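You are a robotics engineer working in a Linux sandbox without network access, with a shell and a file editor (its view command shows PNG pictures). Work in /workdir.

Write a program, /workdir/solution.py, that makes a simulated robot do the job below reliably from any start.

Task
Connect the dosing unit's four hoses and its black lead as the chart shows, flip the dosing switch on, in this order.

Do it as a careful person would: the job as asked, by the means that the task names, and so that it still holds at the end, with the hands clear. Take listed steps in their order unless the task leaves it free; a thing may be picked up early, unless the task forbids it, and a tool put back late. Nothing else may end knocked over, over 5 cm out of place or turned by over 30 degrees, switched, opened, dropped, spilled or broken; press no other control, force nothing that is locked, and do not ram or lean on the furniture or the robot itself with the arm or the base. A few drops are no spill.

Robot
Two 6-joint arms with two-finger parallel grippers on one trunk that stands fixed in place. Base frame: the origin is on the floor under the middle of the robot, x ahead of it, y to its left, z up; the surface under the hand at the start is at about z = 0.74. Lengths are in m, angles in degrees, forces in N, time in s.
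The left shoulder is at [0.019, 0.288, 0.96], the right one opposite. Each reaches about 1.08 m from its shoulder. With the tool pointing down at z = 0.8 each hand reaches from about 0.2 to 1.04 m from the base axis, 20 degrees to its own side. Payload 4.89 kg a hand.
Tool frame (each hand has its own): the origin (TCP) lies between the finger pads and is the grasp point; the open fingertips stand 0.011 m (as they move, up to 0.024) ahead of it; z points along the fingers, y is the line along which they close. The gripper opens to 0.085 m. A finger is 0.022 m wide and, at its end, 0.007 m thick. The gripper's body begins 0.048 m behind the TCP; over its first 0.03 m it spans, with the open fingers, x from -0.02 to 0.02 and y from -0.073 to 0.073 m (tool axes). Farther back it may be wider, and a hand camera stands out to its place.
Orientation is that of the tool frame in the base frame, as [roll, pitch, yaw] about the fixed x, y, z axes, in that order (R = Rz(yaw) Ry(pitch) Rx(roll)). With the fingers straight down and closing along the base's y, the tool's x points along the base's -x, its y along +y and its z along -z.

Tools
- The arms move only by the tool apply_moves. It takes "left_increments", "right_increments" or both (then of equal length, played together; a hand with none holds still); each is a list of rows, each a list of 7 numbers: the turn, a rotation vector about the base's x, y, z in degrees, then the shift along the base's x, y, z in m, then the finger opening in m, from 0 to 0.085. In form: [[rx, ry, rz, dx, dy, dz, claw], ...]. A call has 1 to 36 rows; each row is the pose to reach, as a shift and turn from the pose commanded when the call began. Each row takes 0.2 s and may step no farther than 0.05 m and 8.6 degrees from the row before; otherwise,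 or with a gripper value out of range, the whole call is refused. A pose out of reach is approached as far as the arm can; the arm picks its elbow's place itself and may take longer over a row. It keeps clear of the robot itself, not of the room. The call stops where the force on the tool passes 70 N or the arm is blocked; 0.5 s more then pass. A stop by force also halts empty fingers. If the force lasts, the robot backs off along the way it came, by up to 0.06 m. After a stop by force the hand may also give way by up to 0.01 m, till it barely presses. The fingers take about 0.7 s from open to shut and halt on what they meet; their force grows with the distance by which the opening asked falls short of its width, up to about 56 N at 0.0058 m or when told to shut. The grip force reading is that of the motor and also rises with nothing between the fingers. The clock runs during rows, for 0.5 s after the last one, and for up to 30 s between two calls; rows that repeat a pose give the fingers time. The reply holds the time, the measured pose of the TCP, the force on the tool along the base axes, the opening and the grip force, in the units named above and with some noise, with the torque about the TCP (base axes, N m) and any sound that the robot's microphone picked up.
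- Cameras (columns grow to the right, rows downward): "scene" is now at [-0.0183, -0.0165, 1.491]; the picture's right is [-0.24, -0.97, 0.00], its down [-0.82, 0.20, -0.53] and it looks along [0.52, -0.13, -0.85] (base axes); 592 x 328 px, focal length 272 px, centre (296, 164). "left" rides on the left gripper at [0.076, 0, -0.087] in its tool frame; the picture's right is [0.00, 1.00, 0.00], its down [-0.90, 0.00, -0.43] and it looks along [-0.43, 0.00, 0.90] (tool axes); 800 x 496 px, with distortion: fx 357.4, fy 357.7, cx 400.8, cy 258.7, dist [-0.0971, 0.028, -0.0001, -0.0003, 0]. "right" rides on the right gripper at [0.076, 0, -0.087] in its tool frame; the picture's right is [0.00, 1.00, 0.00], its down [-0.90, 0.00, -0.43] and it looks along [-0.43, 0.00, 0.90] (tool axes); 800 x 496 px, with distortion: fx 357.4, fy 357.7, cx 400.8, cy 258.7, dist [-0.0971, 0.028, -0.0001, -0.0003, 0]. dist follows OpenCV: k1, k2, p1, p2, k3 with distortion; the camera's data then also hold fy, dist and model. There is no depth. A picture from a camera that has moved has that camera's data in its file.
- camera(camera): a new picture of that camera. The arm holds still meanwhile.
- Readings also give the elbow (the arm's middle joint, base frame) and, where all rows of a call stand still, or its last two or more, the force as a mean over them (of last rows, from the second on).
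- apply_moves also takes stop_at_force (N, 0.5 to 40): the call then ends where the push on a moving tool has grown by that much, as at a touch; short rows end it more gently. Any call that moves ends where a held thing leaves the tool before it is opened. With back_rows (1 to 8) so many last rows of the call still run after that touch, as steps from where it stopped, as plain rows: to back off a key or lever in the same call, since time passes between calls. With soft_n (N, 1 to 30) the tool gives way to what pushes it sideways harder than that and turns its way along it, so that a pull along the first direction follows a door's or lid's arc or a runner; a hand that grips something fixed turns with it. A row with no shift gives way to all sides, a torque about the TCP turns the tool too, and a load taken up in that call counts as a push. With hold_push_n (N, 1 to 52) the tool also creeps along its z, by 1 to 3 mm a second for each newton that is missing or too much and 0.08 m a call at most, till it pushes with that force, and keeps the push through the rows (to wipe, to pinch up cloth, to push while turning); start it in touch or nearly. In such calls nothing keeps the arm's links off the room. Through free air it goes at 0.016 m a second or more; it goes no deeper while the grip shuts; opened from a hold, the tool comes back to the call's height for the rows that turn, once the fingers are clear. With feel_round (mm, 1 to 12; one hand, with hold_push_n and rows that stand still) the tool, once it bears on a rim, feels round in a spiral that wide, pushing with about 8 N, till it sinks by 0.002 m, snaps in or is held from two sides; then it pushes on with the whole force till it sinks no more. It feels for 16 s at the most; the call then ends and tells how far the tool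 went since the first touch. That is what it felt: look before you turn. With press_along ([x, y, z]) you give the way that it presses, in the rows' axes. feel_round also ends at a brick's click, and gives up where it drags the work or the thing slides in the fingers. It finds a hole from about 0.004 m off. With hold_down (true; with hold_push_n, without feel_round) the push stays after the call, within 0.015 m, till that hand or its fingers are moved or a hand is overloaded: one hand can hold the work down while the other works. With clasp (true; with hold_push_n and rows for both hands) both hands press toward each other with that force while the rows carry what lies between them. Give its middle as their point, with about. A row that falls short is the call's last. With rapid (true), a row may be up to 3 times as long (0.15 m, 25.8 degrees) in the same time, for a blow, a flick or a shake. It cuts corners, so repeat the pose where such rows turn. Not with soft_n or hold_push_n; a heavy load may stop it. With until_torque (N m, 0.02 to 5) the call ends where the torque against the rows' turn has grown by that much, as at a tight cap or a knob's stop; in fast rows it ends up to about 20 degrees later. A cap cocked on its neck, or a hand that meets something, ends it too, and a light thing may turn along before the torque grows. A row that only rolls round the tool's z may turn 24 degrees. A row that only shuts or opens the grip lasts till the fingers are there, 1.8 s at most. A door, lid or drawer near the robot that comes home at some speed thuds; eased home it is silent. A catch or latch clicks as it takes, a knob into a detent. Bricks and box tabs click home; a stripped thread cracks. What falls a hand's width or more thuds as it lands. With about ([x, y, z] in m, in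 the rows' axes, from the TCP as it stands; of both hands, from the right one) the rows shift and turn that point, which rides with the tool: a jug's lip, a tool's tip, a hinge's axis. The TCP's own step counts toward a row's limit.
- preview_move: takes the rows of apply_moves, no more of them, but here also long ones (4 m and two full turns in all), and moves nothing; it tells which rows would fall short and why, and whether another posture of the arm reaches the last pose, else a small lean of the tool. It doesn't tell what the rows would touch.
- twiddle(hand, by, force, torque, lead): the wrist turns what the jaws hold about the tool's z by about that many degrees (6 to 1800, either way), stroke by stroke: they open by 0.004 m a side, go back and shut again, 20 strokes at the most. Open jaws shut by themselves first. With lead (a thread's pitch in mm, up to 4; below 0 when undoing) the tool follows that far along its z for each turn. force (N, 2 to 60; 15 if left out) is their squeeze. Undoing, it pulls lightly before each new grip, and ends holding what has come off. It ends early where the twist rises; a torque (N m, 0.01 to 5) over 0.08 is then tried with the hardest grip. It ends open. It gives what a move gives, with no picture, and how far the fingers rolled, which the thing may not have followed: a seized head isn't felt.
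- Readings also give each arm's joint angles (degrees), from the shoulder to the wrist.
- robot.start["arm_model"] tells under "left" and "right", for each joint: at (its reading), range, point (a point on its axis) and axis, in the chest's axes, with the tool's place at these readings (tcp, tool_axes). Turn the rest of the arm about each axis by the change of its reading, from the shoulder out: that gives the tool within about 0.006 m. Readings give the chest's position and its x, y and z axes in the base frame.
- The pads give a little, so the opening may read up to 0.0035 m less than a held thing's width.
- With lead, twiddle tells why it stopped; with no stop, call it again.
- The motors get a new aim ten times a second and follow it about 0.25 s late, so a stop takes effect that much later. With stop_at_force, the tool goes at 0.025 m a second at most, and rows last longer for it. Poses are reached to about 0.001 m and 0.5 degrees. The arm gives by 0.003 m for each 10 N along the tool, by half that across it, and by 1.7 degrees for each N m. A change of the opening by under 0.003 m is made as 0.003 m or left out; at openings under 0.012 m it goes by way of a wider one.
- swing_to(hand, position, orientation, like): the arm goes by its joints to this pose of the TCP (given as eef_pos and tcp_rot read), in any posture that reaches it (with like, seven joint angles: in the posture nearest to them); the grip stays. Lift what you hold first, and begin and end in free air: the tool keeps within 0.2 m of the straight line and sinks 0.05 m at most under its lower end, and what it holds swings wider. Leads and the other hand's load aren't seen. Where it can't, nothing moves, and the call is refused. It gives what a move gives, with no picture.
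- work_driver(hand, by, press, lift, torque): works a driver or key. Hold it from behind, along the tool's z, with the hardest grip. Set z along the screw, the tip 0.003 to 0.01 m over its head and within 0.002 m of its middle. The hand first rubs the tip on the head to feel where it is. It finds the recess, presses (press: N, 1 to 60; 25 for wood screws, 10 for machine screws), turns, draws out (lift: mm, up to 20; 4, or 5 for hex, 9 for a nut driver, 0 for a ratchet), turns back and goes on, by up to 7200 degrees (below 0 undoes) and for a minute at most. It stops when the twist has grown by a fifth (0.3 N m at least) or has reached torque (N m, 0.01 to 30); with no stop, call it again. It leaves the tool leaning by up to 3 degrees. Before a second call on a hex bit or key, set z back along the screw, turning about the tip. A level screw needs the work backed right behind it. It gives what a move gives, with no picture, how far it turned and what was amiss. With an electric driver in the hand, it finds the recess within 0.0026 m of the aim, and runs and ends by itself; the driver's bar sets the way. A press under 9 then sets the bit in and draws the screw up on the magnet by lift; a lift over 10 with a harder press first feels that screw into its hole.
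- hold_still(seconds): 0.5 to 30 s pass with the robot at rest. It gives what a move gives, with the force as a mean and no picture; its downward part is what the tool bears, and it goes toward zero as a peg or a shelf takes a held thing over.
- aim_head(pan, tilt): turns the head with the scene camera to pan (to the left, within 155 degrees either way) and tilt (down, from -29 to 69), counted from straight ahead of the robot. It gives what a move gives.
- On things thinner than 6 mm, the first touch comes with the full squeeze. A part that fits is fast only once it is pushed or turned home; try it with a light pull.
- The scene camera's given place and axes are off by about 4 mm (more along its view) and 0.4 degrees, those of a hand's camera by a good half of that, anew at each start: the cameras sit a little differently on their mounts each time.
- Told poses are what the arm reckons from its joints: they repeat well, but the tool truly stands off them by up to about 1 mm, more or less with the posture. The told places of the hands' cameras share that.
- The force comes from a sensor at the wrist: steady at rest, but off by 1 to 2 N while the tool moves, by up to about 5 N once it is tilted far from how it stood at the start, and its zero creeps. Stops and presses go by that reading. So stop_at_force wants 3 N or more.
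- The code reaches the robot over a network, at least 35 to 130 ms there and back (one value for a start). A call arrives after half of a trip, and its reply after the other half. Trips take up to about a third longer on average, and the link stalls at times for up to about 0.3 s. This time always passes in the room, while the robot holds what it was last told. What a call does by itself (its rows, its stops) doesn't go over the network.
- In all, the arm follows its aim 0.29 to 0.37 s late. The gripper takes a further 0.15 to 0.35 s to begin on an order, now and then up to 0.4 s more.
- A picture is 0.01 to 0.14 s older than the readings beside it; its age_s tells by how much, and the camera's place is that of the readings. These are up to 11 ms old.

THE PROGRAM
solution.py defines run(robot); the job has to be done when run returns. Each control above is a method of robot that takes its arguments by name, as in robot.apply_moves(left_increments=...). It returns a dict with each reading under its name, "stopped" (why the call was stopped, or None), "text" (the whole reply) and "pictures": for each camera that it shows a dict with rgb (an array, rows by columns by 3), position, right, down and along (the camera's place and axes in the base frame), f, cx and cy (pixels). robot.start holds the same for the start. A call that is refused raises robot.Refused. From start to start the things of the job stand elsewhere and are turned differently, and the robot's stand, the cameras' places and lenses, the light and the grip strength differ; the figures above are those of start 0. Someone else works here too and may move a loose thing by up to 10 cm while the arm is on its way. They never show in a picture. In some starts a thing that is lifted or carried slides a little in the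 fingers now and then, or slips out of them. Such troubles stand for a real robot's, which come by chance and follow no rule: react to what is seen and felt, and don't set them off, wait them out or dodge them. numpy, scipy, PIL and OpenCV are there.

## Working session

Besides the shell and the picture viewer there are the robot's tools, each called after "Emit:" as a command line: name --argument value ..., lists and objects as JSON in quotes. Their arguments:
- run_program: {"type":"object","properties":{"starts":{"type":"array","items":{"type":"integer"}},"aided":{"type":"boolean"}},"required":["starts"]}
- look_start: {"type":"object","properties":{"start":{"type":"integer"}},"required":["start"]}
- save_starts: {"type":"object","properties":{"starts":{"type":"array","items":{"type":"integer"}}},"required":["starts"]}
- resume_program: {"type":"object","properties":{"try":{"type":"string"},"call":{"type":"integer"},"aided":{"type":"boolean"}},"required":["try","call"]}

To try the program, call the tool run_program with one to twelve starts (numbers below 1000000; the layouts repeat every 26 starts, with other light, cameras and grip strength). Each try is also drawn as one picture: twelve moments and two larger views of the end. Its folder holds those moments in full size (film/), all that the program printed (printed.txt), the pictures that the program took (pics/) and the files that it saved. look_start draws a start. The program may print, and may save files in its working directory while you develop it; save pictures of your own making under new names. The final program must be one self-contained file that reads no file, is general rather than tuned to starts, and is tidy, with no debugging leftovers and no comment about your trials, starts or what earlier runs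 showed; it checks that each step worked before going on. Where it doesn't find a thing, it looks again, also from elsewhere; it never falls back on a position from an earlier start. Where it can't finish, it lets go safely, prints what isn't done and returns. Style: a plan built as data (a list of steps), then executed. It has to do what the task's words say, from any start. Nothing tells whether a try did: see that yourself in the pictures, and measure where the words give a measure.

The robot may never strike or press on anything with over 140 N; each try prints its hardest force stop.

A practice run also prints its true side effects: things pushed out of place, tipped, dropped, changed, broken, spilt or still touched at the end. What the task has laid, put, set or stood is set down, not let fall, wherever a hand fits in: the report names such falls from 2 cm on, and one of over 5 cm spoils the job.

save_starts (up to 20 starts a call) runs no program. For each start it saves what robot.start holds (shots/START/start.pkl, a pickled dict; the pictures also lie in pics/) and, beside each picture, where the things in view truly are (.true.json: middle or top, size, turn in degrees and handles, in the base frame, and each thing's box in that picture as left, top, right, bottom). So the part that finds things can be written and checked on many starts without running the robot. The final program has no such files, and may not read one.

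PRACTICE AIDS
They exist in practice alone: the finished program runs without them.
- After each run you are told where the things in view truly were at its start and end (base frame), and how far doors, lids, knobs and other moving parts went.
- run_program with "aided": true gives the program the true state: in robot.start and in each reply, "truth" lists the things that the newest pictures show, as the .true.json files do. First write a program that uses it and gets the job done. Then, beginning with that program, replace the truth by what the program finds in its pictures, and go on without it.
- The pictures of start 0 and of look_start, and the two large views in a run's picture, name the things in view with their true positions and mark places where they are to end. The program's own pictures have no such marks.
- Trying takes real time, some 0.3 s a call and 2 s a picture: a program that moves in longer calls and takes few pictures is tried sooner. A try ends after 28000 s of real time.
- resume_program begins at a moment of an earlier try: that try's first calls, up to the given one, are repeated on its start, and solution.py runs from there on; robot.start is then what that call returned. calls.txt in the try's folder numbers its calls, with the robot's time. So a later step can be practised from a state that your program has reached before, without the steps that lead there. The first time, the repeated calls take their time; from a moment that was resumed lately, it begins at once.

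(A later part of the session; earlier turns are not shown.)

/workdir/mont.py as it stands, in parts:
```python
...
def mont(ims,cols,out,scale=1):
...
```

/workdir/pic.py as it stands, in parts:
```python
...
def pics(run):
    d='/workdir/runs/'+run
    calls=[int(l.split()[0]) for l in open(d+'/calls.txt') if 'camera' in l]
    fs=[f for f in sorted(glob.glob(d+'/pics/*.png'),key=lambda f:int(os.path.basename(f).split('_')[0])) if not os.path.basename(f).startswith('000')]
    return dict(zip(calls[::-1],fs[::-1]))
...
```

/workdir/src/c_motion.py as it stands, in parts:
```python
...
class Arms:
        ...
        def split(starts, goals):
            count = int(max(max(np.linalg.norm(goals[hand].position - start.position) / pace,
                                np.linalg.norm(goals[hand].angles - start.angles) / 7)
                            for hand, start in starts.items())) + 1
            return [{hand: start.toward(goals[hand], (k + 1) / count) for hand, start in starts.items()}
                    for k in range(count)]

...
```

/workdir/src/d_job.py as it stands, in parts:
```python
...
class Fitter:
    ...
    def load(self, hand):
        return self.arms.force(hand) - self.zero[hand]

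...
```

```bash
cd /workdir; cmp solution.py runs/039_start99/solution.py && echo same; ls runs/039_start99 runs/039_start99/film; ls runs/039_start99/pics | tail -12; ls runs/039_start99/pics | wc -l; cat lib.py | head -60; cat pic.py mont.py
```

```text
same
runs/039_start99:
calls.txt
film
film.png
pics
printed.txt
solution.py

runs/039_start99/film:
00_0s.png
01_36s.png
02_73s.png
03_132s.png
04_172s.png
05_229s.png
06_293s.png
07_368s.png
08_453s.png
09_630s.png
10_782s.png
11_955s.png
493_right.json
493_right.png
494_left.json
494_left.png
539_left.json
539_left.png
540_right.json
540_right.png
542_right.json
542_right.png
551_right.json
551_right.png
208
import glob,json,os,sys,time
import numpy as np, cv2
np.set_printoptions(precision=4,suppress=True,linewidth=200)
exec(''.join(open(f).read() for f in sorted(glob.glob('/workdir/src/[a-y]_*.py'))))
from geo import load
from mont import mont
def V(f):
    p=load(f); v=View(p); v.bgr=p['rgb'][:,:,::-1].copy(); return v
def draw_end(im,v,e,col=(0,255,0),k=1):
    a,b,c=v.project(np.array([e.centre-COLLAR_END*e.axis,e.centre+TIP[e.colour]*e.axis,e.centre]))*k+(k-1)/2
    cv2.line(im,tuple(np.int32(a*16)),tuple(np.int32(b*16)),col,1,cv2.LINE_AA,4); cv2.circle(im,tuple(np.int32(b*16)),32,col,-1,cv2.LINE_AA,4)
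    cv2.putText(im,'%.2f'%e.clarity,(int(c[0])-12,int(c[1])-10),0,0.4,(0,255,255),1)
def draw_hose(im,v,h,col):
    cv2.polylines(im,[np.int32(v.project(h.path))],False,col,1,cv2.LINE_AA)
    for e in h.ends: draw_end(im,v,e,col)
def log(*a): print(*a)
import glob,sys,os
def pics(run):
    d='/workdir/runs/'+run
    calls=[int(l.split()[0]) for l in open(d+'/calls.txt') if 'camera' in l]
    fs=[f for f in sorted(glob.glob(d+'/pics/*.png'),key=lambda f:int(os.path.basename(f).split('_')[0])) if not os.path.basename(f).startswith('000')]
    return dict(zip(calls[::-1],fs[::-1]))
if __name__=='__main__':
    p=pics(sys.argv[1]); print(*[p[int(n)] for n in sys.argv[2:]])
import cv2,sys,numpy as np
def mont(ims,cols,out,scale=1):
    ims=[cv2.imread(i) if isinstance(i,str) else i for i in ims]
    h=max(i.shape[0] for i in ims); w=max(i.shape[1] for i in ims)
    rows=(len(ims)+cols-1)//cols
    M=np.zeros((rows*h,cols*w,3),np.uint8)
    for k,i in enumerate(ims):
        M[k//cols*h:k//cols*h+i.shape[0],k%cols*w:k%cols*w+i.shape[1]]=i
    if scale!=1: M=cv2.resize(M,None,fx=scale,fy=scale,interpolation=cv2.INTER_CUBIC if scale>1 else cv2.INTER_AREA)
    cv2.imwrite(out,M)
if __name__=='__main__':
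    mont(sys.argv[4:],int(sys.argv[2]),sys.argv[1],float(sys.argv[3]))
```

View /workdir/runs/039_start99/film.png

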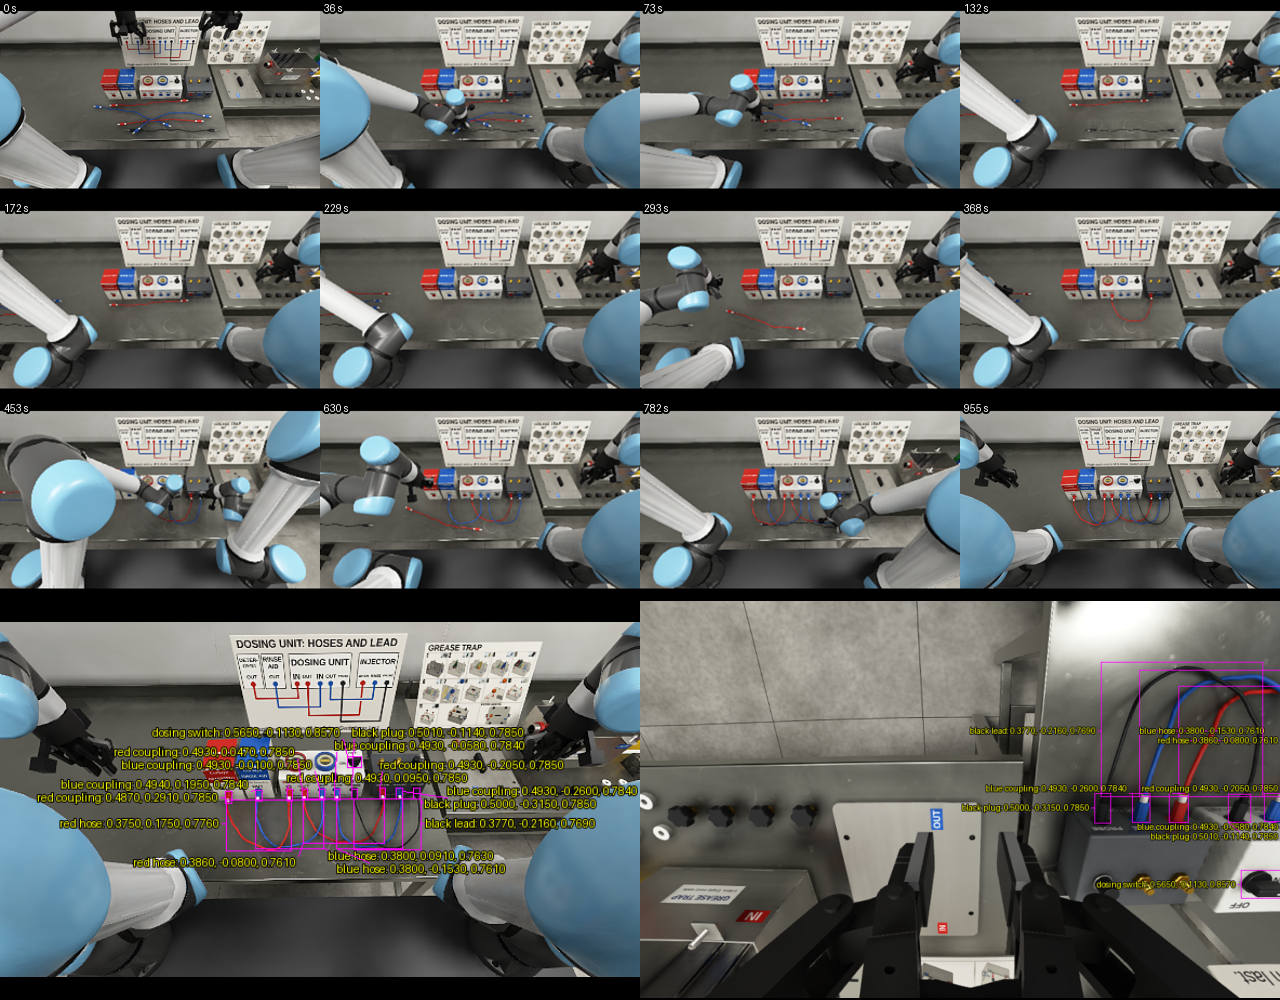

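```bash
cd /workdir && ls runs/039_start99/pics/*left.png | tail -14 | xargs -n1 basename | tr '\n' ' '; python3 - <<'EOF'
import cv2,glob,os
from mont import mont
fs=sorted(glob.glob('runs/039_start99/pics/*left.png'),key=lambda f:int(os.path.basename(f).split('_')[0]))[-12:]
ims=[]
for f in fs:
    i=cv2.imread(f); cv2.putText(i,os.path.basename(f),(10,30),0,1,(0,255,255),2); ims.append(i)
mont(ims,3,'v/s99.png',0.6)
EOF
```

```text
433_left.png 435_left.png 438_left.png 442_left.png 456_left.png 458_left.png 460_left.png 464_left.png 479_left.png 481_left.png 483_left.png 488_left.png 494_left.png 539_left.png 
```

View /workdir/v/s99.png

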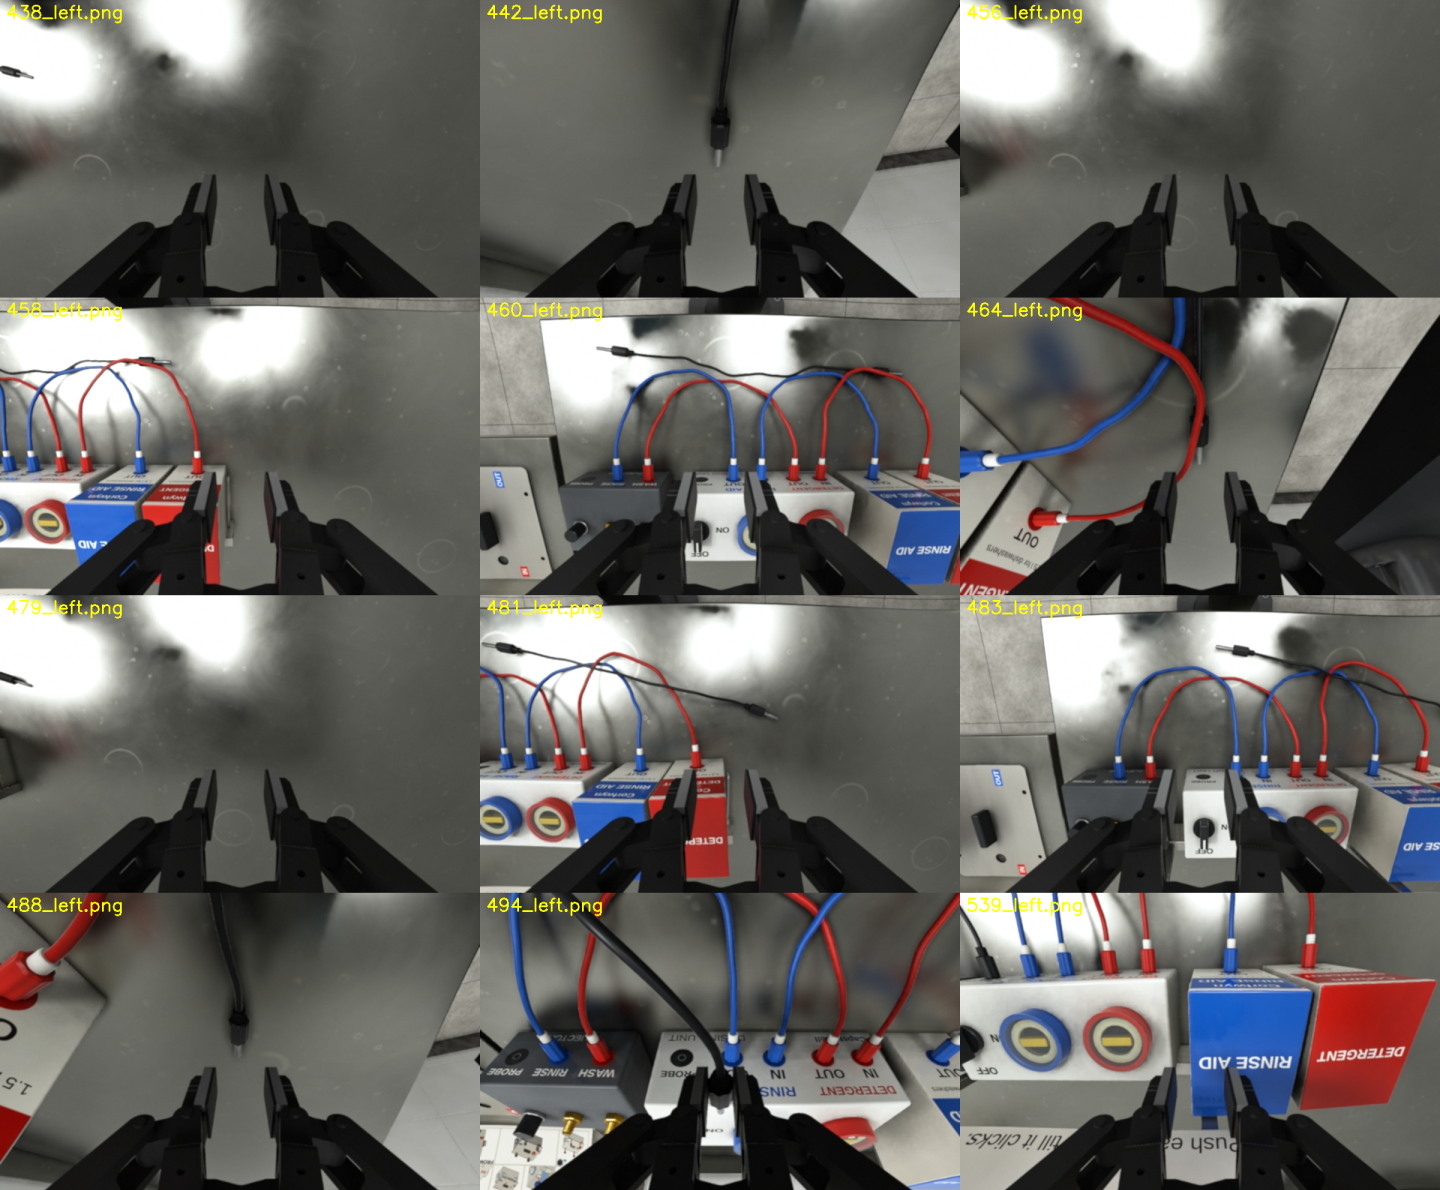

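```bash
cd /workdir && python3 - <<'EOF'
import cv2,glob,os
from mont import mont
for run in ('039_start98',):
    fs=sorted(glob.glob(f'runs/{run}/pics/*left.png'),key=lambda f:int(os.path.basename(f).split('_')[0]))
    import json
    close=[f for f in fs if json.load(open(f[:-4]+'.json'))['position'][2]<1.0]
    print(len(fs),len(close))
    for f in close:
        j=json.load(open(f[:-4]+'.json')); print(os.path.basename(f),[round(x,3) for x in j['position']],[round(x,2) for x in j['along']],[round(x,2) for x in j['right']])
    ims=[]
    for f in close[:30]:
        i=cv2.imread(f); cv2.putText(i,os.path.basename(f),(10,30),0,1,(0,255,255),2); ims.append(i)
    mont(ims,5,'v/s98.png',0.42)
EOF
```

```text
152 40
019_left.png [0.31, 0.156, 0.911] [-0.01, 0.44, -0.9] [-1.0, -0.01, 0.0]
038_left.png [0.404, 0.246, 0.912] [0.08, 0.42, -0.9] [-0.98, 0.18, -0.01]
056_left.png [0.28, 0.058, 0.911] [-0.01, 0.43, -0.9] [-1.0, -0.02, 0.0]
086_left.png [0.363, 0.152, 0.912] [0.02, 0.43, -0.9] [-1.0, 0.04, 0.0]
098_left.png [0.361, 0.112, 0.911] [0.02, 0.43, -0.9] [-1.0, 0.05, 0.0]
110_left.png [0.379, -0.02, 0.912] [-0.05, 0.43, -0.9] [-0.99, -0.11, 0.0]
122_left.png [0.357, 0.064, 0.912] [0.02, 0.43, -0.9] [-1.0, 0.04, -0.0]
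133_left.png [0.385, -0.006, 0.912] [-0.09, 0.43, -0.9] [-0.98, -0.2, 0.0]
145_left.png [0.385, 0.006, 0.912] [-0.1, 0.42, -0.9] [-0.97, -0.24, -0.0]
156_left.png [0.379, 0.018, 0.912] [-0.09, 0.42, -0.9] [-0.98, -0.2, -0.0]
168_left.png [0.365, 0.153, 0.912] [0.01, 0.43, -0.9] [-1.0, 0.01, -0.0]
179_left.png [0.385, 0.019, 0.913] [-0.11, 0.41, -0.91] [-0.96, -0.27, -0.0]
190_left.png [0.371, 0.041, 0.913] [-0.05, 0.42, -0.9] [-0.99, -0.12, -0.0]
201_left.png [0.383, -0.042, 0.911] [-0.05, 0.43, -0.9] [-0.99, -0.12, -0.0]
212_left.png [0.357, 0.076, 0.912] [0.03, 0.44, -0.9] [-1.0, 0.06, -0.0]
223_left.png [0.365, 0.153, 0.912] [0.0, 0.44, -0.9] [-1.0, 0.0, -0.0]
234_left.png [0.369, 0.028, 0.912] [-0.04, 0.43, -0.9] [-1.0, -0.09, -0.0]
244_left.png [0.362, 0.113, 0.912] [0.02, 0.43, -0.9] [-1.0, 0.03, -0.01]
255_left.png [0.385, 0.019, 0.912] [-0.12, 0.42, -0.9] [-0.96, -0.27, 0.0]
266_left.png [0.382, 0.007, 0.912] [-0.09, 0.42, -0.9] [-0.98, -0.21, -0.0]
277_left.png [0.364, 0.053, 0.912] [-0.01, 0.43, -0.9] [-1.0, -0.03, 0.0]
288_left.png [0.388, 0.007, 0.912] [-0.12, 0.41, -0.9] [-0.96, -0.28, -0.0]
298_left.png [0.357, 0.089, 0.912] [0.04, 0.43, -0.9] [-1.0, 0.09, 0.0]
314_left.png [0.384, 0.598, 0.912] [0.0, 0.44, -0.9] [-1.0, 0.01, 0.0]
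331_left.png [0.375, 0.328, 0.878] [0.26, 0.71, -0.66] [-0.94, 0.34, 0.0]
337_left.png [0.338, 0.062, 0.934] [0.75, 0.0, -0.67] [0.0, 1.0, 0.0]
386_left.png [0.447, 0.598, 0.912] [0.01, 0.43, -0.9] [-1.0, 0.01, -0.0]
403_left.png [0.379, 0.365, 0.877] [0.27, 0.7, -0.66] [-0.93, 0.37, 0.0]
409_left.png [0.336, -0.018, 0.933] [0.75, -0.0, -0.66] [-0.0, 1.0, -0.0]
452_left.png [0.551, 0.665, 0.911] [-0.01, 0.43, -0.9] [-1.0, -0.04, -0.0]
471_left.png [0.349, 0.333, 0.878] [0.19, 0.72, -0.66] [-0.97, 0.25, -0.0]
475_left.png [0.347, 0.333, 0.818] [0.19, 0.72, -0.66] [-0.97, 0.26, -0.0]
481_left.png [0.337, 0.233, 0.933] [0.75, 0.01, -0.66] [-0.01, 1.0, 0.0]
524_left.png [0.558, 0.561, 0.912] [0.0, 0.43, -0.9] [-1.0, 0.0, -0.0]
549_left.png [0.397, 0.351, 0.877] [0.29, 0.69, -0.66] [-0.92, 0.39, -0.0]
553_left.png [0.394, 0.351, 0.818] [0.29, 0.69, -0.66] [-0.92, 0.39, -0.0]
557_left.png [0.337, 0.337, 0.934] [0.75, -0.0, -0.66] [0.0, 1.0, 0.0]
606_left.png [0.322, 0.6, 0.912] [0.01, 0.43, -0.9] [-1.0, 0.03, -0.0]
622_left.png [0.36, 0.372, 0.877] [0.17, 0.73, -0.66] [-0.97, 0.22, 0.0]
628_left.png [0.321, -0.072, 0.933] [0.75, -0.0, -0.66] [0.0, 1.0, 0.0]
```

View /workdir/v/s98.png

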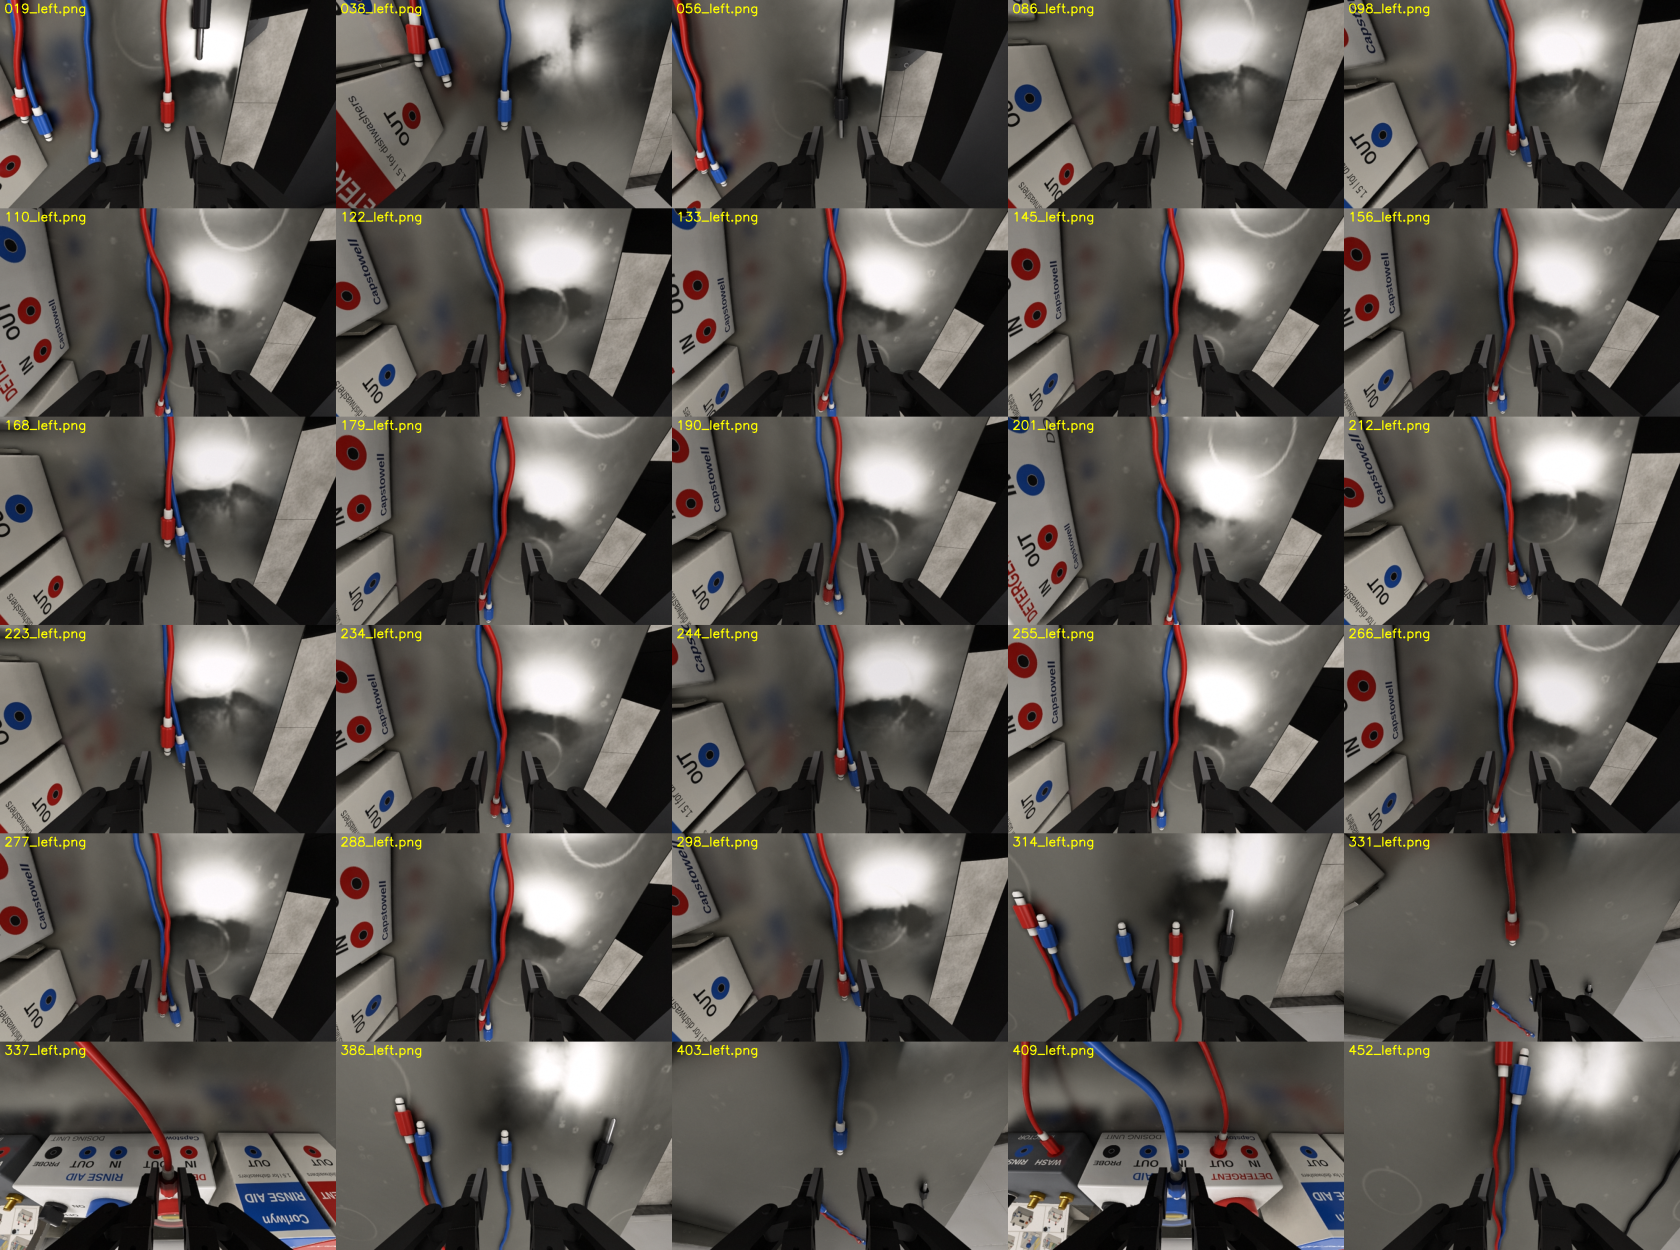

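```bash
cd /workdir && cat > close.py <<'EOF'
import cv2,glob,os,json,sys
from mont import mont
ims=[]
for spec in sys.argv[2:]:
    run,a,b=spec.split(':')
    fs=sorted(glob.glob(f'runs/{run}/pics/*left.png'),key=lambda f:int(os.path.basename(f).split('_')[0]))
    close=[f for f in fs if json.load(open(f[:-4]+'.json'))['position'][2]<1.0]
    for f in close[int(a):int(b)]:
        i=cv2.imread(f)[:,150:650].copy(); cv2.putText(i,run[9:]+':'+os.path.basename(f)[:3],(10,30),0,1,(0,255,255),2); ims.append(i)
mont(ims,7,sys.argv[1],0.48)
EOF
python3 close.py v/s100.png 039_start100:0:14 039_start108:0:21
```

```text
(no output)
```

View /workdir/v/s100.png

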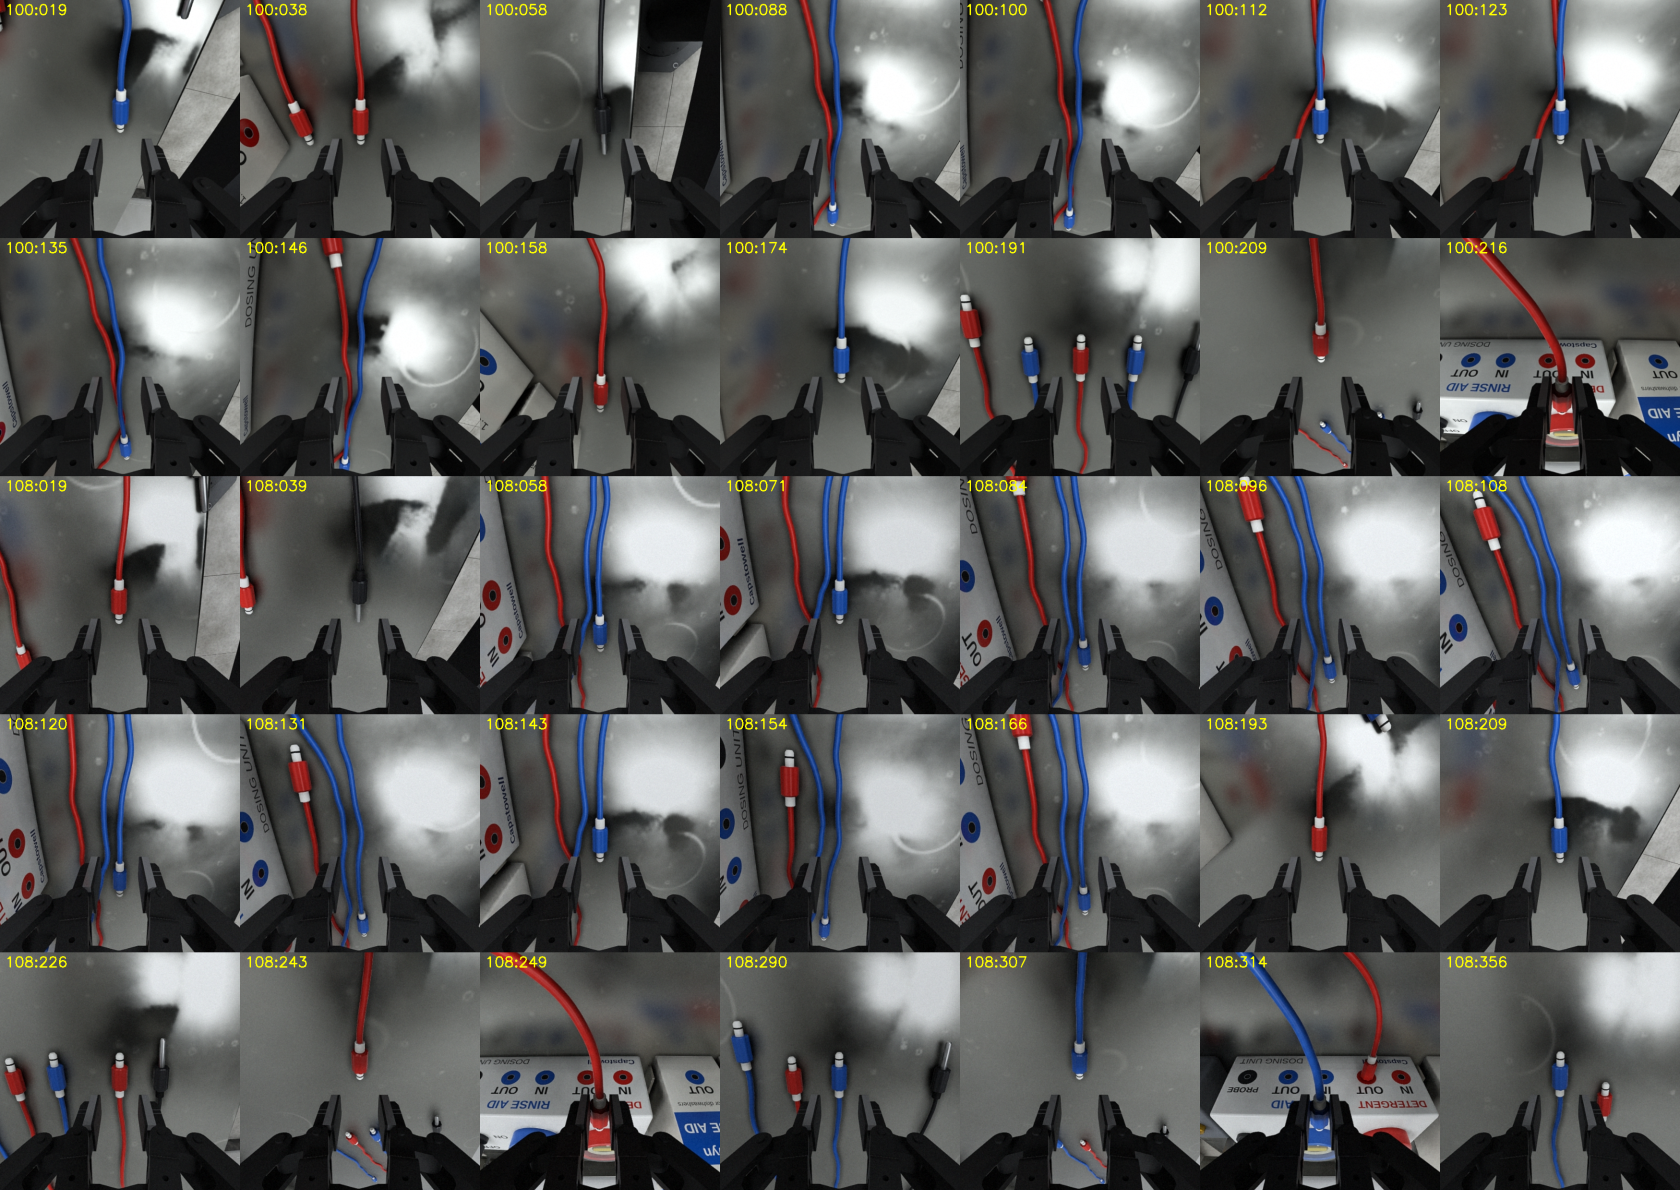

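```bash
cd /workdir && cp solution.py final_039.py && cp -r src src_039 && python3 - <<'EOF'
from pic import pics
import os
for run,names in (('039_start98',(86,98,110,122,133)),('039_start100',(88,100,112)),('039_start108',(58,71,84))):
    p=pics(run)
    print(run,[(c,os.path.basename(f)) for c,f in sorted(p.items()) if int(os.path.basename(f).split('_')[0]) in names])
EOF
sed -n 60,100p runs/039_start98/calls.txt | tr '\n' ';'; ls exp*; cat exp76.py | head -40; cat exp_base.py | head -40
```

```text
039_start98 [(69, '086_left.png'), (79, '098_left.png'), (89, '110_left.png'), (99, '122_left.png'), (109, '133_left.png')]
039_start100 [(70, '088_left.png'), (80, '100_left.png'), (90, '112_left.png')]
039_start108 [(45, '058_left.png'), (55, '071_left.png'), (65, '084_left.png')]
60 146.9 s apply_moves;61 149.6 s apply_moves;62 153.3 s apply_moves;63 153.4 s camera;64 157.2 s apply_moves;65 157.2 s camera;66 161.2 s apply_moves;67 161.3 s camera;68 172.0 s apply_moves;69 172.1 s camera;70 173.5 s apply_moves;71 174.8 s apply_moves;72 179.5 s apply_moves;73 179.6 s camera;74 183.3 s apply_moves;75 183.4 s camera;76 187.4 s apply_moves;77 187.4 s camera;78 198.7 s apply_moves;79 198.7 s camera;80 200.1 s apply_moves;81 201.9 s apply_moves;82 206.7 s apply_moves;83 206.7 s camera;84 210.5 s apply_moves;85 210.6 s camera;86 214.6 s apply_moves;87 214.6 s camera;88 225.9 s apply_moves;89 226.0 s camera;90 227.4 s apply_moves;91 229.2 s apply_moves;92 234.2 s apply_moves;93 234.2 s camera;94 238.0 s apply_moves;95 238.0 s camera;96 242.0 s apply_moves;97 242.1 s camera;98 253.2 s apply_moves;99 253.3 s camera;100 254.7 s apply_moves;exp1.py
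exp2.py
exp3.py
exp4.py
exp5.py
exp6.py
exp73.py
exp76.py
exp_base.py
SKIP=0
CAP=4200
FAULTS=False
def run(robot):
    robot = Spy(robot)
    job = Job(robot); arms, bench, fitter = job.arms, job.bench, job.fitter
    arms.opening = {h: 0.0 for h in HANDS}
    arms.camera_shift = {'left': np.array([-0.004, 0.0007, 0.0022]), 'right': np.array([0.0023, 0.0015, 0.0001])}
    bench.row = np.array([0.5543, -0.064, 0.7845])
    bench.mouths = {name: bench.row + left * Y for name, (_, left) in SOCKETS.items()}
    fitter.colour = 'red'
    P = {h: held_pitch(arms.look(h), 'red', arms.pose(h)) for h in HANDS}
    print('on table', P)
    goals = {h: holding(fitter.body(h), arms.pose(h).yaw, TILT - P[h] - 1) for h in HANDS}
    arms.grip(HANDS, 0.022)
    arms.move({h: [goals[h]] for h in HANDS}, 0.01)
    arms.grip(HANDS, 0.0)
    print('regrasped', {h: (held_pitch(arms.look(h), 'red', arms.pose(h)), arms.width(h), arms.force(h)) for h in HANDS})
    sockets = {'right': 'detergent IN', 'left': 'detergent pack OUT'}
    mouths = fitter.carry(sockets)
    for hand in ('right', 'left'):
        fitter.plug_in(hand, sockets[hand], mouths[hand])
    arms.withdraw(HANDS)
    print(''.join(l for l in open('log.txt') if l[0]!='#'))
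import numpy as np, cv2, pickle
from scipy.spatial.transform import Rotation as Rot
np.set_printoptions(precision=4,suppress=True,linewidth=200)
def pose(r, h):
    return np.array(r[h+'_eef_pos'], float), Rot.from_euler('xyz', r[h+'_tcp_rot'], degrees=True)

def tool(yaw, tilt):
    return Rot.from_euler('z', yaw, degrees=True)*Rot.from_euler('y', -tilt, degrees=True)*Rot.from_euler('xyz',[180,0,180],degrees=True)

class B:
    def __init__(s, robot):
        s.robot=robot; s.r=robot.start; s.n=0; s.truth=robot.start.get('truth')
    def show(s,h,tag=''):
        r=s.r
        std=('clock','left_','right_','chest','head','left joints','right joints')
        print(tag,r['clock'],h,r[h+'_eef_pos'],r[h+'_tcp_rot'],'F',r[h+'_force'],'M',r[h+'_moment'],'w',r[h+'_grip_width'],r[h+'_grip_force'],r['stopped'],[l for l in r['text'].split('\n') if not l.startswith(std)])
    def go(s,h,p,R,claw,step=0.03,astep=7,hold=0,**kw):
        p0,R0=pose(s.r,h)
        d=np.array(p)-p0; w=np.degrees((R*R0.inv()).as_rotvec())
        n=max(1,int(np.ceil(max(np.linalg.norm(d)/step,np.linalg.norm(w)/astep))))
        rows=[[*(w*k/n),*(d*k/n),claw] for k in range(1,n+1)]
        rows+=rows[-1:]*hold
        s.r=s.robot.apply_moves(**{h+'_increments':rows},**kw)
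        s.show(h,'go')
    def rel(s,h,d,claw,n=1,**kw):
        rows=[[0,0,0,*(np.array(d)*k/n),claw] for k in range(1,n+1)]
        s.r=s.robot.apply_moves(**{h+'_increments':rows},**kw)
        s.show(h,'rel')
    def pic(s,c):
        r=s.robot.camera(camera=c)
        s.truth=r.get('truth')
        return r
TILT=20
def offs(yaw):
    t=np.radians(TILT)
    f=np.array([np.cos(np.radians(yaw)),np.sin(np.radians(yaw)),0])
    return f*(-0.0235*np.sin(t)-0.001)+np.array([0,0,0.0235*np.cos(t)+0.011*np.sin(t)-0.007])
def pick(b,h,c,yaw,w=0.035):
    f=np.array([np.cos(np.radians(yaw)),np.sin(np.radians(yaw)),0])
    p=np.array(c)+offs(yaw); p[2]=0.7485+offs(yaw)[2]
```

```bash
cd /workdir && cat > exp98.py <<'EOF'
import numpy as np
def run(robot):
    r = robot.start
    def show(r): print(r['left_eef_pos'], r['left_force'], r['left_grip_width'], r['stopped'])
    show(r)
    w = r['left_grip_width']
    r = robot.apply_moves(left_increments=[[0,0,0,0,0,-0.0005*k,w+0.012*k] for k in (1,2,3)]); show(r)
    w = r['left_grip_width']
    r = robot.apply_moves(left_increments=[[0,0,0,0,0,0.018*k,w] for k in (1,2,3)]); show(r)
    robot.camera(camera='left')
EOF
cp exp98.py solution.py
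```

```text
(no output)
```

Emit:
resume_program --try "039_start98" --call 81

```text
start 98: the program ran to its end; ended at 206 s after 3 calls; force stops 0; side effects: none; picture: runs/040_start98/film.png
truly, at the start (base frame, m): red hose middle [0.451, 0.003, 0.747]; red coupling middle [0.492, 0.23, 0.749], turned -30.0 degrees; red coupling middle [0.457, -0.229, 0.748], turned -172.0 degrees; blue hose middle [0.385, 0.093, 0.744]; blue coupling middle [0.419, 0.324, 0.748], turned -10.0 degrees; blue coupling middle [0.352, -0.138, 0.748], turned -8.0 degrees; red hose middle [0.311, 0.005, 0.744]; red coupling middle [0.31, 0.238, 0.748], turned 1.0 degrees; red coupling middle [0.312, -0.229, 0.748], turned 180.0 degrees; blue hose middle [0.446, 0.027, 0.744]; blue coupling middle [0.475, 0.257, 0.748], turned 178.0 degrees; blue coupling middle [0.38, -0.196, 0.748], turned 156.0 degrees; black lead middle [0.286, -0.098, 0.744]; black plug middle [0.278, 0.144, 0.748], turned -178.0 degrees; black plug middle [0.293, -0.339, 0.748], turned 2.0 degrees; dosing switch middle [0.566, -0.114, 0.857], turned to 0.0 degrees (shut 0.0, open 90.0)
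truly, at the end (base frame, m): red hose middle [0.391, 0.006, 0.747]; red coupling middle [0.361, 0.236, 0.749], turned -7.0 degrees; red coupling middle [0.453, -0.219, 0.749], turned -161.0 degrees; blue hose middle [0.449, 0.909, 0.744]; blue coupling middle [0.448, 0.676, 0.749], turned 180.0 degrees; red hose middle [0.389, 0.91, 0.744]; red coupling middle [0.386, 0.676, 0.749], turned 178.0 degrees; blue hose middle [0.381, 0.028, 0.744]; blue coupling middle [0.34, 0.257, 0.749], turned 15.0 degrees; blue coupling middle [0.385, -0.204, 0.749], turned 174.0 degrees; black lead middle [0.328, 0.911, 0.744]; black plug middle [0.324, 0.669, 0.749], turned -1.0 degrees; dosing switch middle [0.566, -0.114, 0.857], turned to 0.0 degrees (shut 0.0, open 90.0); rinse aid pack middle [0.565, 0.195, 0.822], turned -90.0 degrees; detergent pack middle [0.565, 0.295, 0.822], turned -90.0 degrees; trap lid middle [0.635, -0.585, 0.756], turned 180.0 degrees
truly, parts that move: dosing switch turns from 0 (shut) to 90 (open) degrees: 0 at the start, 0 to 0 on the way, 0 at the end
[0.3664, 0.1883, 0.7694] [-0.5, -1.1, 2.0] 0.0149 stopped in row 6 (left hand): the force on the tool changed by as much as was asked; the commanded pose now lies on the row's line, as far along as the tool got
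[0.3663, 0.1882, 0.7682] [-0.4, 0.0, 0.6] 0.0509 None
[0.366, 0.1883, 0.8212] [-0.5, 0.0, -0.5] 0.0509 None
```

Emit:
resume_program --try "039_start98" --call 71

```text
start 98: the program ran to its end; ended at 179 s after 3 calls; force stops 0; side effects: none; picture: runs/041_start98/film.png
truly, at the start (base frame, m): red hose middle [0.451, 0.003, 0.747]; red coupling middle [0.492, 0.23, 0.749], turned -30.0 degrees; red coupling middle [0.457, -0.229, 0.748], turned -172.0 degrees; blue hose middle [0.385, 0.093, 0.744]; blue coupling middle [0.419, 0.324, 0.748], turned -10.0 degrees; blue coupling middle [0.352, -0.138, 0.748], turned -8.0 degrees; red hose middle [0.311, 0.005, 0.744]; red coupling middle [0.31, 0.238, 0.748], turned 1.0 degrees; red coupling middle [0.312, -0.229, 0.748], turned 180.0 degrees; blue hose middle [0.446, 0.027, 0.744]; blue coupling middle [0.475, 0.257, 0.748], turned 178.0 degrees; blue coupling middle [0.38, -0.196, 0.748], turned 156.0 degrees; black lead middle [0.286, -0.098, 0.744]; black plug middle [0.278, 0.144, 0.748], turned -178.0 degrees; black plug middle [0.293, -0.339, 0.748], turned 2.0 degrees; dosing switch middle [0.566, -0.114, 0.857], turned to 0.0 degrees (shut 0.0, open 90.0)
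truly, at the end (base frame, m): red hose middle [0.393, 0.005, 0.748]; red coupling middle [0.367, 0.235, 0.749], turned -15.0 degrees; red coupling middle [0.456, -0.22, 0.749], turned -161.0 degrees; red hose middle [0.389, 0.91, 0.744]; red coupling middle [0.386, 0.676, 0.749], turned 178.0 degrees; blue hose middle [0.382, 0.027, 0.744]; blue coupling middle [0.348, 0.257, 0.748], turned 10.0 degrees; blue coupling middle [0.384, -0.205, 0.749], turned 173.0 degrees; black lead middle [0.328, 0.911, 0.744]; black plug middle [0.324, 0.669, 0.749], turned -1.0 degrees; dosing switch middle [0.566, -0.114, 0.857], turned to 0.0 degrees (shut 0.0, open 90.0); rinse aid pack middle [0.565, 0.195, 0.822], turned -90.0 degrees; detergent pack middle [0.565, 0.295, 0.822], turned -90.0 degrees; trap lid middle [0.635, -0.585, 0.756], turned 180.0 degrees
truly, parts that move: dosing switch turns from 0 (shut) to 90 (open) degrees: 0 at the start, 0 to 0 on the way, 0 at the end
[0.3653, 0.2303, 0.7794] [-0.3, -0.2, 0.1] 0.0247 stopped in row 4 (left hand): the force on the tool changed by as much as was asked; the commanded pose now lies on the row's line, as far along as the tool got
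[0.3653, 0.2303, 0.7786] [-0.4, -0.4, -0.2] 0.0607 None
[0.3649, 0.2304, 0.832] [0.1, -0.3, -0.9] 0.0607 None
```

Emit:
resume_program --try "039_start100" --call 72

```text
start 100: the program ran to its end; ended at 182 s after 3 calls; force stops 0; side effects: none; picture: runs/042_start100/film.png
truly, at the start (base frame, m): red hose middle [0.464, 0.082, 0.744]; red coupling middle [0.473, 0.315, 0.748], turned 1.0 degrees; red coupling middle [0.453, -0.151, 0.748], turned 177.0 degrees; blue hose middle [0.34, 0.081, 0.746]; blue coupling middle [0.285, 0.308, 0.748], turned -168.0 degrees; blue coupling middle [0.417, -0.139, 0.749], turned 16.0 degrees; red hose middle [0.38, -0.005, 0.744]; red coupling middle [0.4, 0.226, 0.748], turned 8.0 degrees; red coupling middle [0.316, -0.228, 0.748], turned 157.0 degrees; blue hose middle [0.439, -0.087, 0.745]; blue coupling middle [0.47, 0.144, 0.753], turned 160.0 degrees; blue coupling middle [0.412, -0.319, 0.748], turned -8.0 degrees; black lead middle [0.274, -0.061, 0.744]; black plug middle [0.259, 0.18, 0.748], turned -177.0 degrees; black plug middle [0.288, -0.302, 0.748], turned 4.0 degrees; dosing switch middle [0.566, -0.114, 0.857], turned to 0.0 degrees (shut 0.0, open 90.0)
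truly, at the end (base frame, m): red hose middle [0.398, 0.083, 0.744]; red coupling middle [0.448, -0.138, 0.749], turned -156.0 degrees; blue hose middle [0.396, -0.085, 0.745]; blue coupling middle [0.358, 0.145, 0.749], turned -10.0 degrees; blue coupling middle [0.413, -0.318, 0.749], turned 180.0 degrees; dosing switch middle [0.566, -0.114, 0.857], turned to 0.0 degrees (shut 0.0, open 90.0); rinse aid pack middle [0.564, 0.195, 0.822], turned -90.0 degrees; detergent pack middle [0.564, 0.296, 0.822], turned -90.0 degrees; trap lid middle [0.635, -0.585, 0.756], turned 180.0 degrees
truly, parts that move: dosing switch turns from 0 (shut) to 90 (open) degrees: 0 at the start, 0 to 0 on the way, 0 at the end
[0.379, -0.0046, 0.7699] [-0.3, -0.3, 2.5] 0.0148 stopped in row 6 (left hand): the force on the tool changed by as much as was asked; the commanded pose now lies on the row's line, as far along as the tool got
[0.3791, -0.0047, 0.7681] [-0.3, 0.0, 1.6] 0.0508 None
[0.379, -0.0046, 0.8222] [-0.1, -0.4, 0.6] 0.0508 None
```

Emit:
resume_program --try "039_start108" --call 47

```text
start 108: the program ran to its end; ended at 119 s after 3 calls; force stops 0; side effects: none; picture: runs/043_start108/film.png
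truly, at the start (base frame, m): red hose middle [0.451, 0.139, 0.744]; red coupling middle [0.458, 0.371, 0.748], turned -7.0 degrees; red coupling middle [0.46, -0.094, 0.748], turned -180.0 degrees; blue hose middle [0.438, 0.039, 0.746]; blue coupling middle [0.491, 0.261, 0.749], turned -48.0 degrees; blue coupling middle [0.474, -0.183, 0.748], turned -154.0 degrees; red hose middle [0.288, 0.066, 0.746]; red coupling middle [0.321, 0.298, 0.749], turned 174.0 degrees; red coupling middle [0.255, -0.165, 0.749], turned -12.0 degrees; blue hose middle [0.416, -0.121, 0.744]; blue coupling middle [0.412, 0.113, 0.748], turned 2.0 degrees; blue coupling middle [0.424, -0.355, 0.748], turned -178.0 degrees; black lead middle [0.285, -0.052, 0.744]; black plug middle [0.238, 0.184, 0.748], turned -173.0 degrees; black plug middle [0.331, -0.29, 0.748], turned 6.0 degrees; dosing switch middle [0.566, -0.114, 0.857], turned to 0.0 degrees (shut 0.0, open 90.0)
truly, at the end (base frame, m): red hose middle [0.453, 0.14, 0.744]; red coupling middle [0.458, 0.372, 0.748], turned -6.0 degrees; red coupling middle [0.46, -0.094, 0.749], turned -179.0 degrees; blue hose middle [0.445, 0.039, 0.746]; blue coupling middle [0.488, 0.266, 0.749], turned -135.0 degrees; blue coupling middle [0.472, -0.188, 0.749], turned 18.0 degrees; red coupling middle [0.38, 0.678, 0.749], turned -3.0 degrees; blue hose middle [0.416, -0.121, 0.744]; blue coupling middle [0.412, 0.113, 0.749], turned 1.0 degrees; blue coupling middle [0.424, -0.355, 0.748], turned -177.0 degrees; dosing switch middle [0.566, -0.114, 0.857], turned to 0.0 degrees (shut 0.0, open 90.0); rinse aid pack middle [0.564, 0.195, 0.822], turned -90.0 degrees; detergent pack middle [0.565, 0.296, 0.822], turned -90.0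 degrees; trap lid middle [0.635, -0.585, 0.756], turned 180.0 degrees
truly, parts that move: dosing switch turns from 0 (shut) to 90 (open) degrees: 0 at the start, 0 to 0 on the way, 0 at the end
[0.415, 0.0681, 0.7702] [-0.5, 0.6, 2.2] 0.015 stopped in row 6 (left hand): the force on the tool changed by as much as was asked; the commanded pose now lies on the row's line, as far along as the tool got
[0.415, 0.0679, 0.7686] [0.0, 0.6, 0.5] 0.0508 None
[0.4147, 0.0679, 0.8219] [-0.6, 0.5, 0.0] 0.0508 None
```

```bash
cd /workdir && cp final_039.py solution.py; ls runs | tail -5; ls runs/04*/pics
```

```text
039_start99
040_start98
041_start98
042_start100
043_start108
runs/040_start98/pics:
104_left.json
104_left.png

runs/041_start98/pics:
092_left.json
092_left.png

runs/042_start100/pics:
094_left.json
094_left.png

runs/043_start108/pics:
065_left.json
065_left.png
```

```bash
cd /workdir && cmp solution.py final_039.py && echo "solution.py is the verified one"; python3 - <<'EOF'
import cv2
from mont import mont
fs=['runs/039_start98/pics/098_left.png','runs/039_start98/pics/086_left.png','runs/039_start100/pics/088_left.png','runs/039_start108/pics/058_left.png',
'runs/040_start98/pics/104_left.png','runs/041_start98/pics/092_left.png','runs/042_start100/pics/094_left.png','runs/043_start108/pics/065_left.png']
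mont([cv2.imread(f)[:,220:580] for f in fs],4,'v/spread.png',1)
EOF
```

```text
solution.py is the verified one
```

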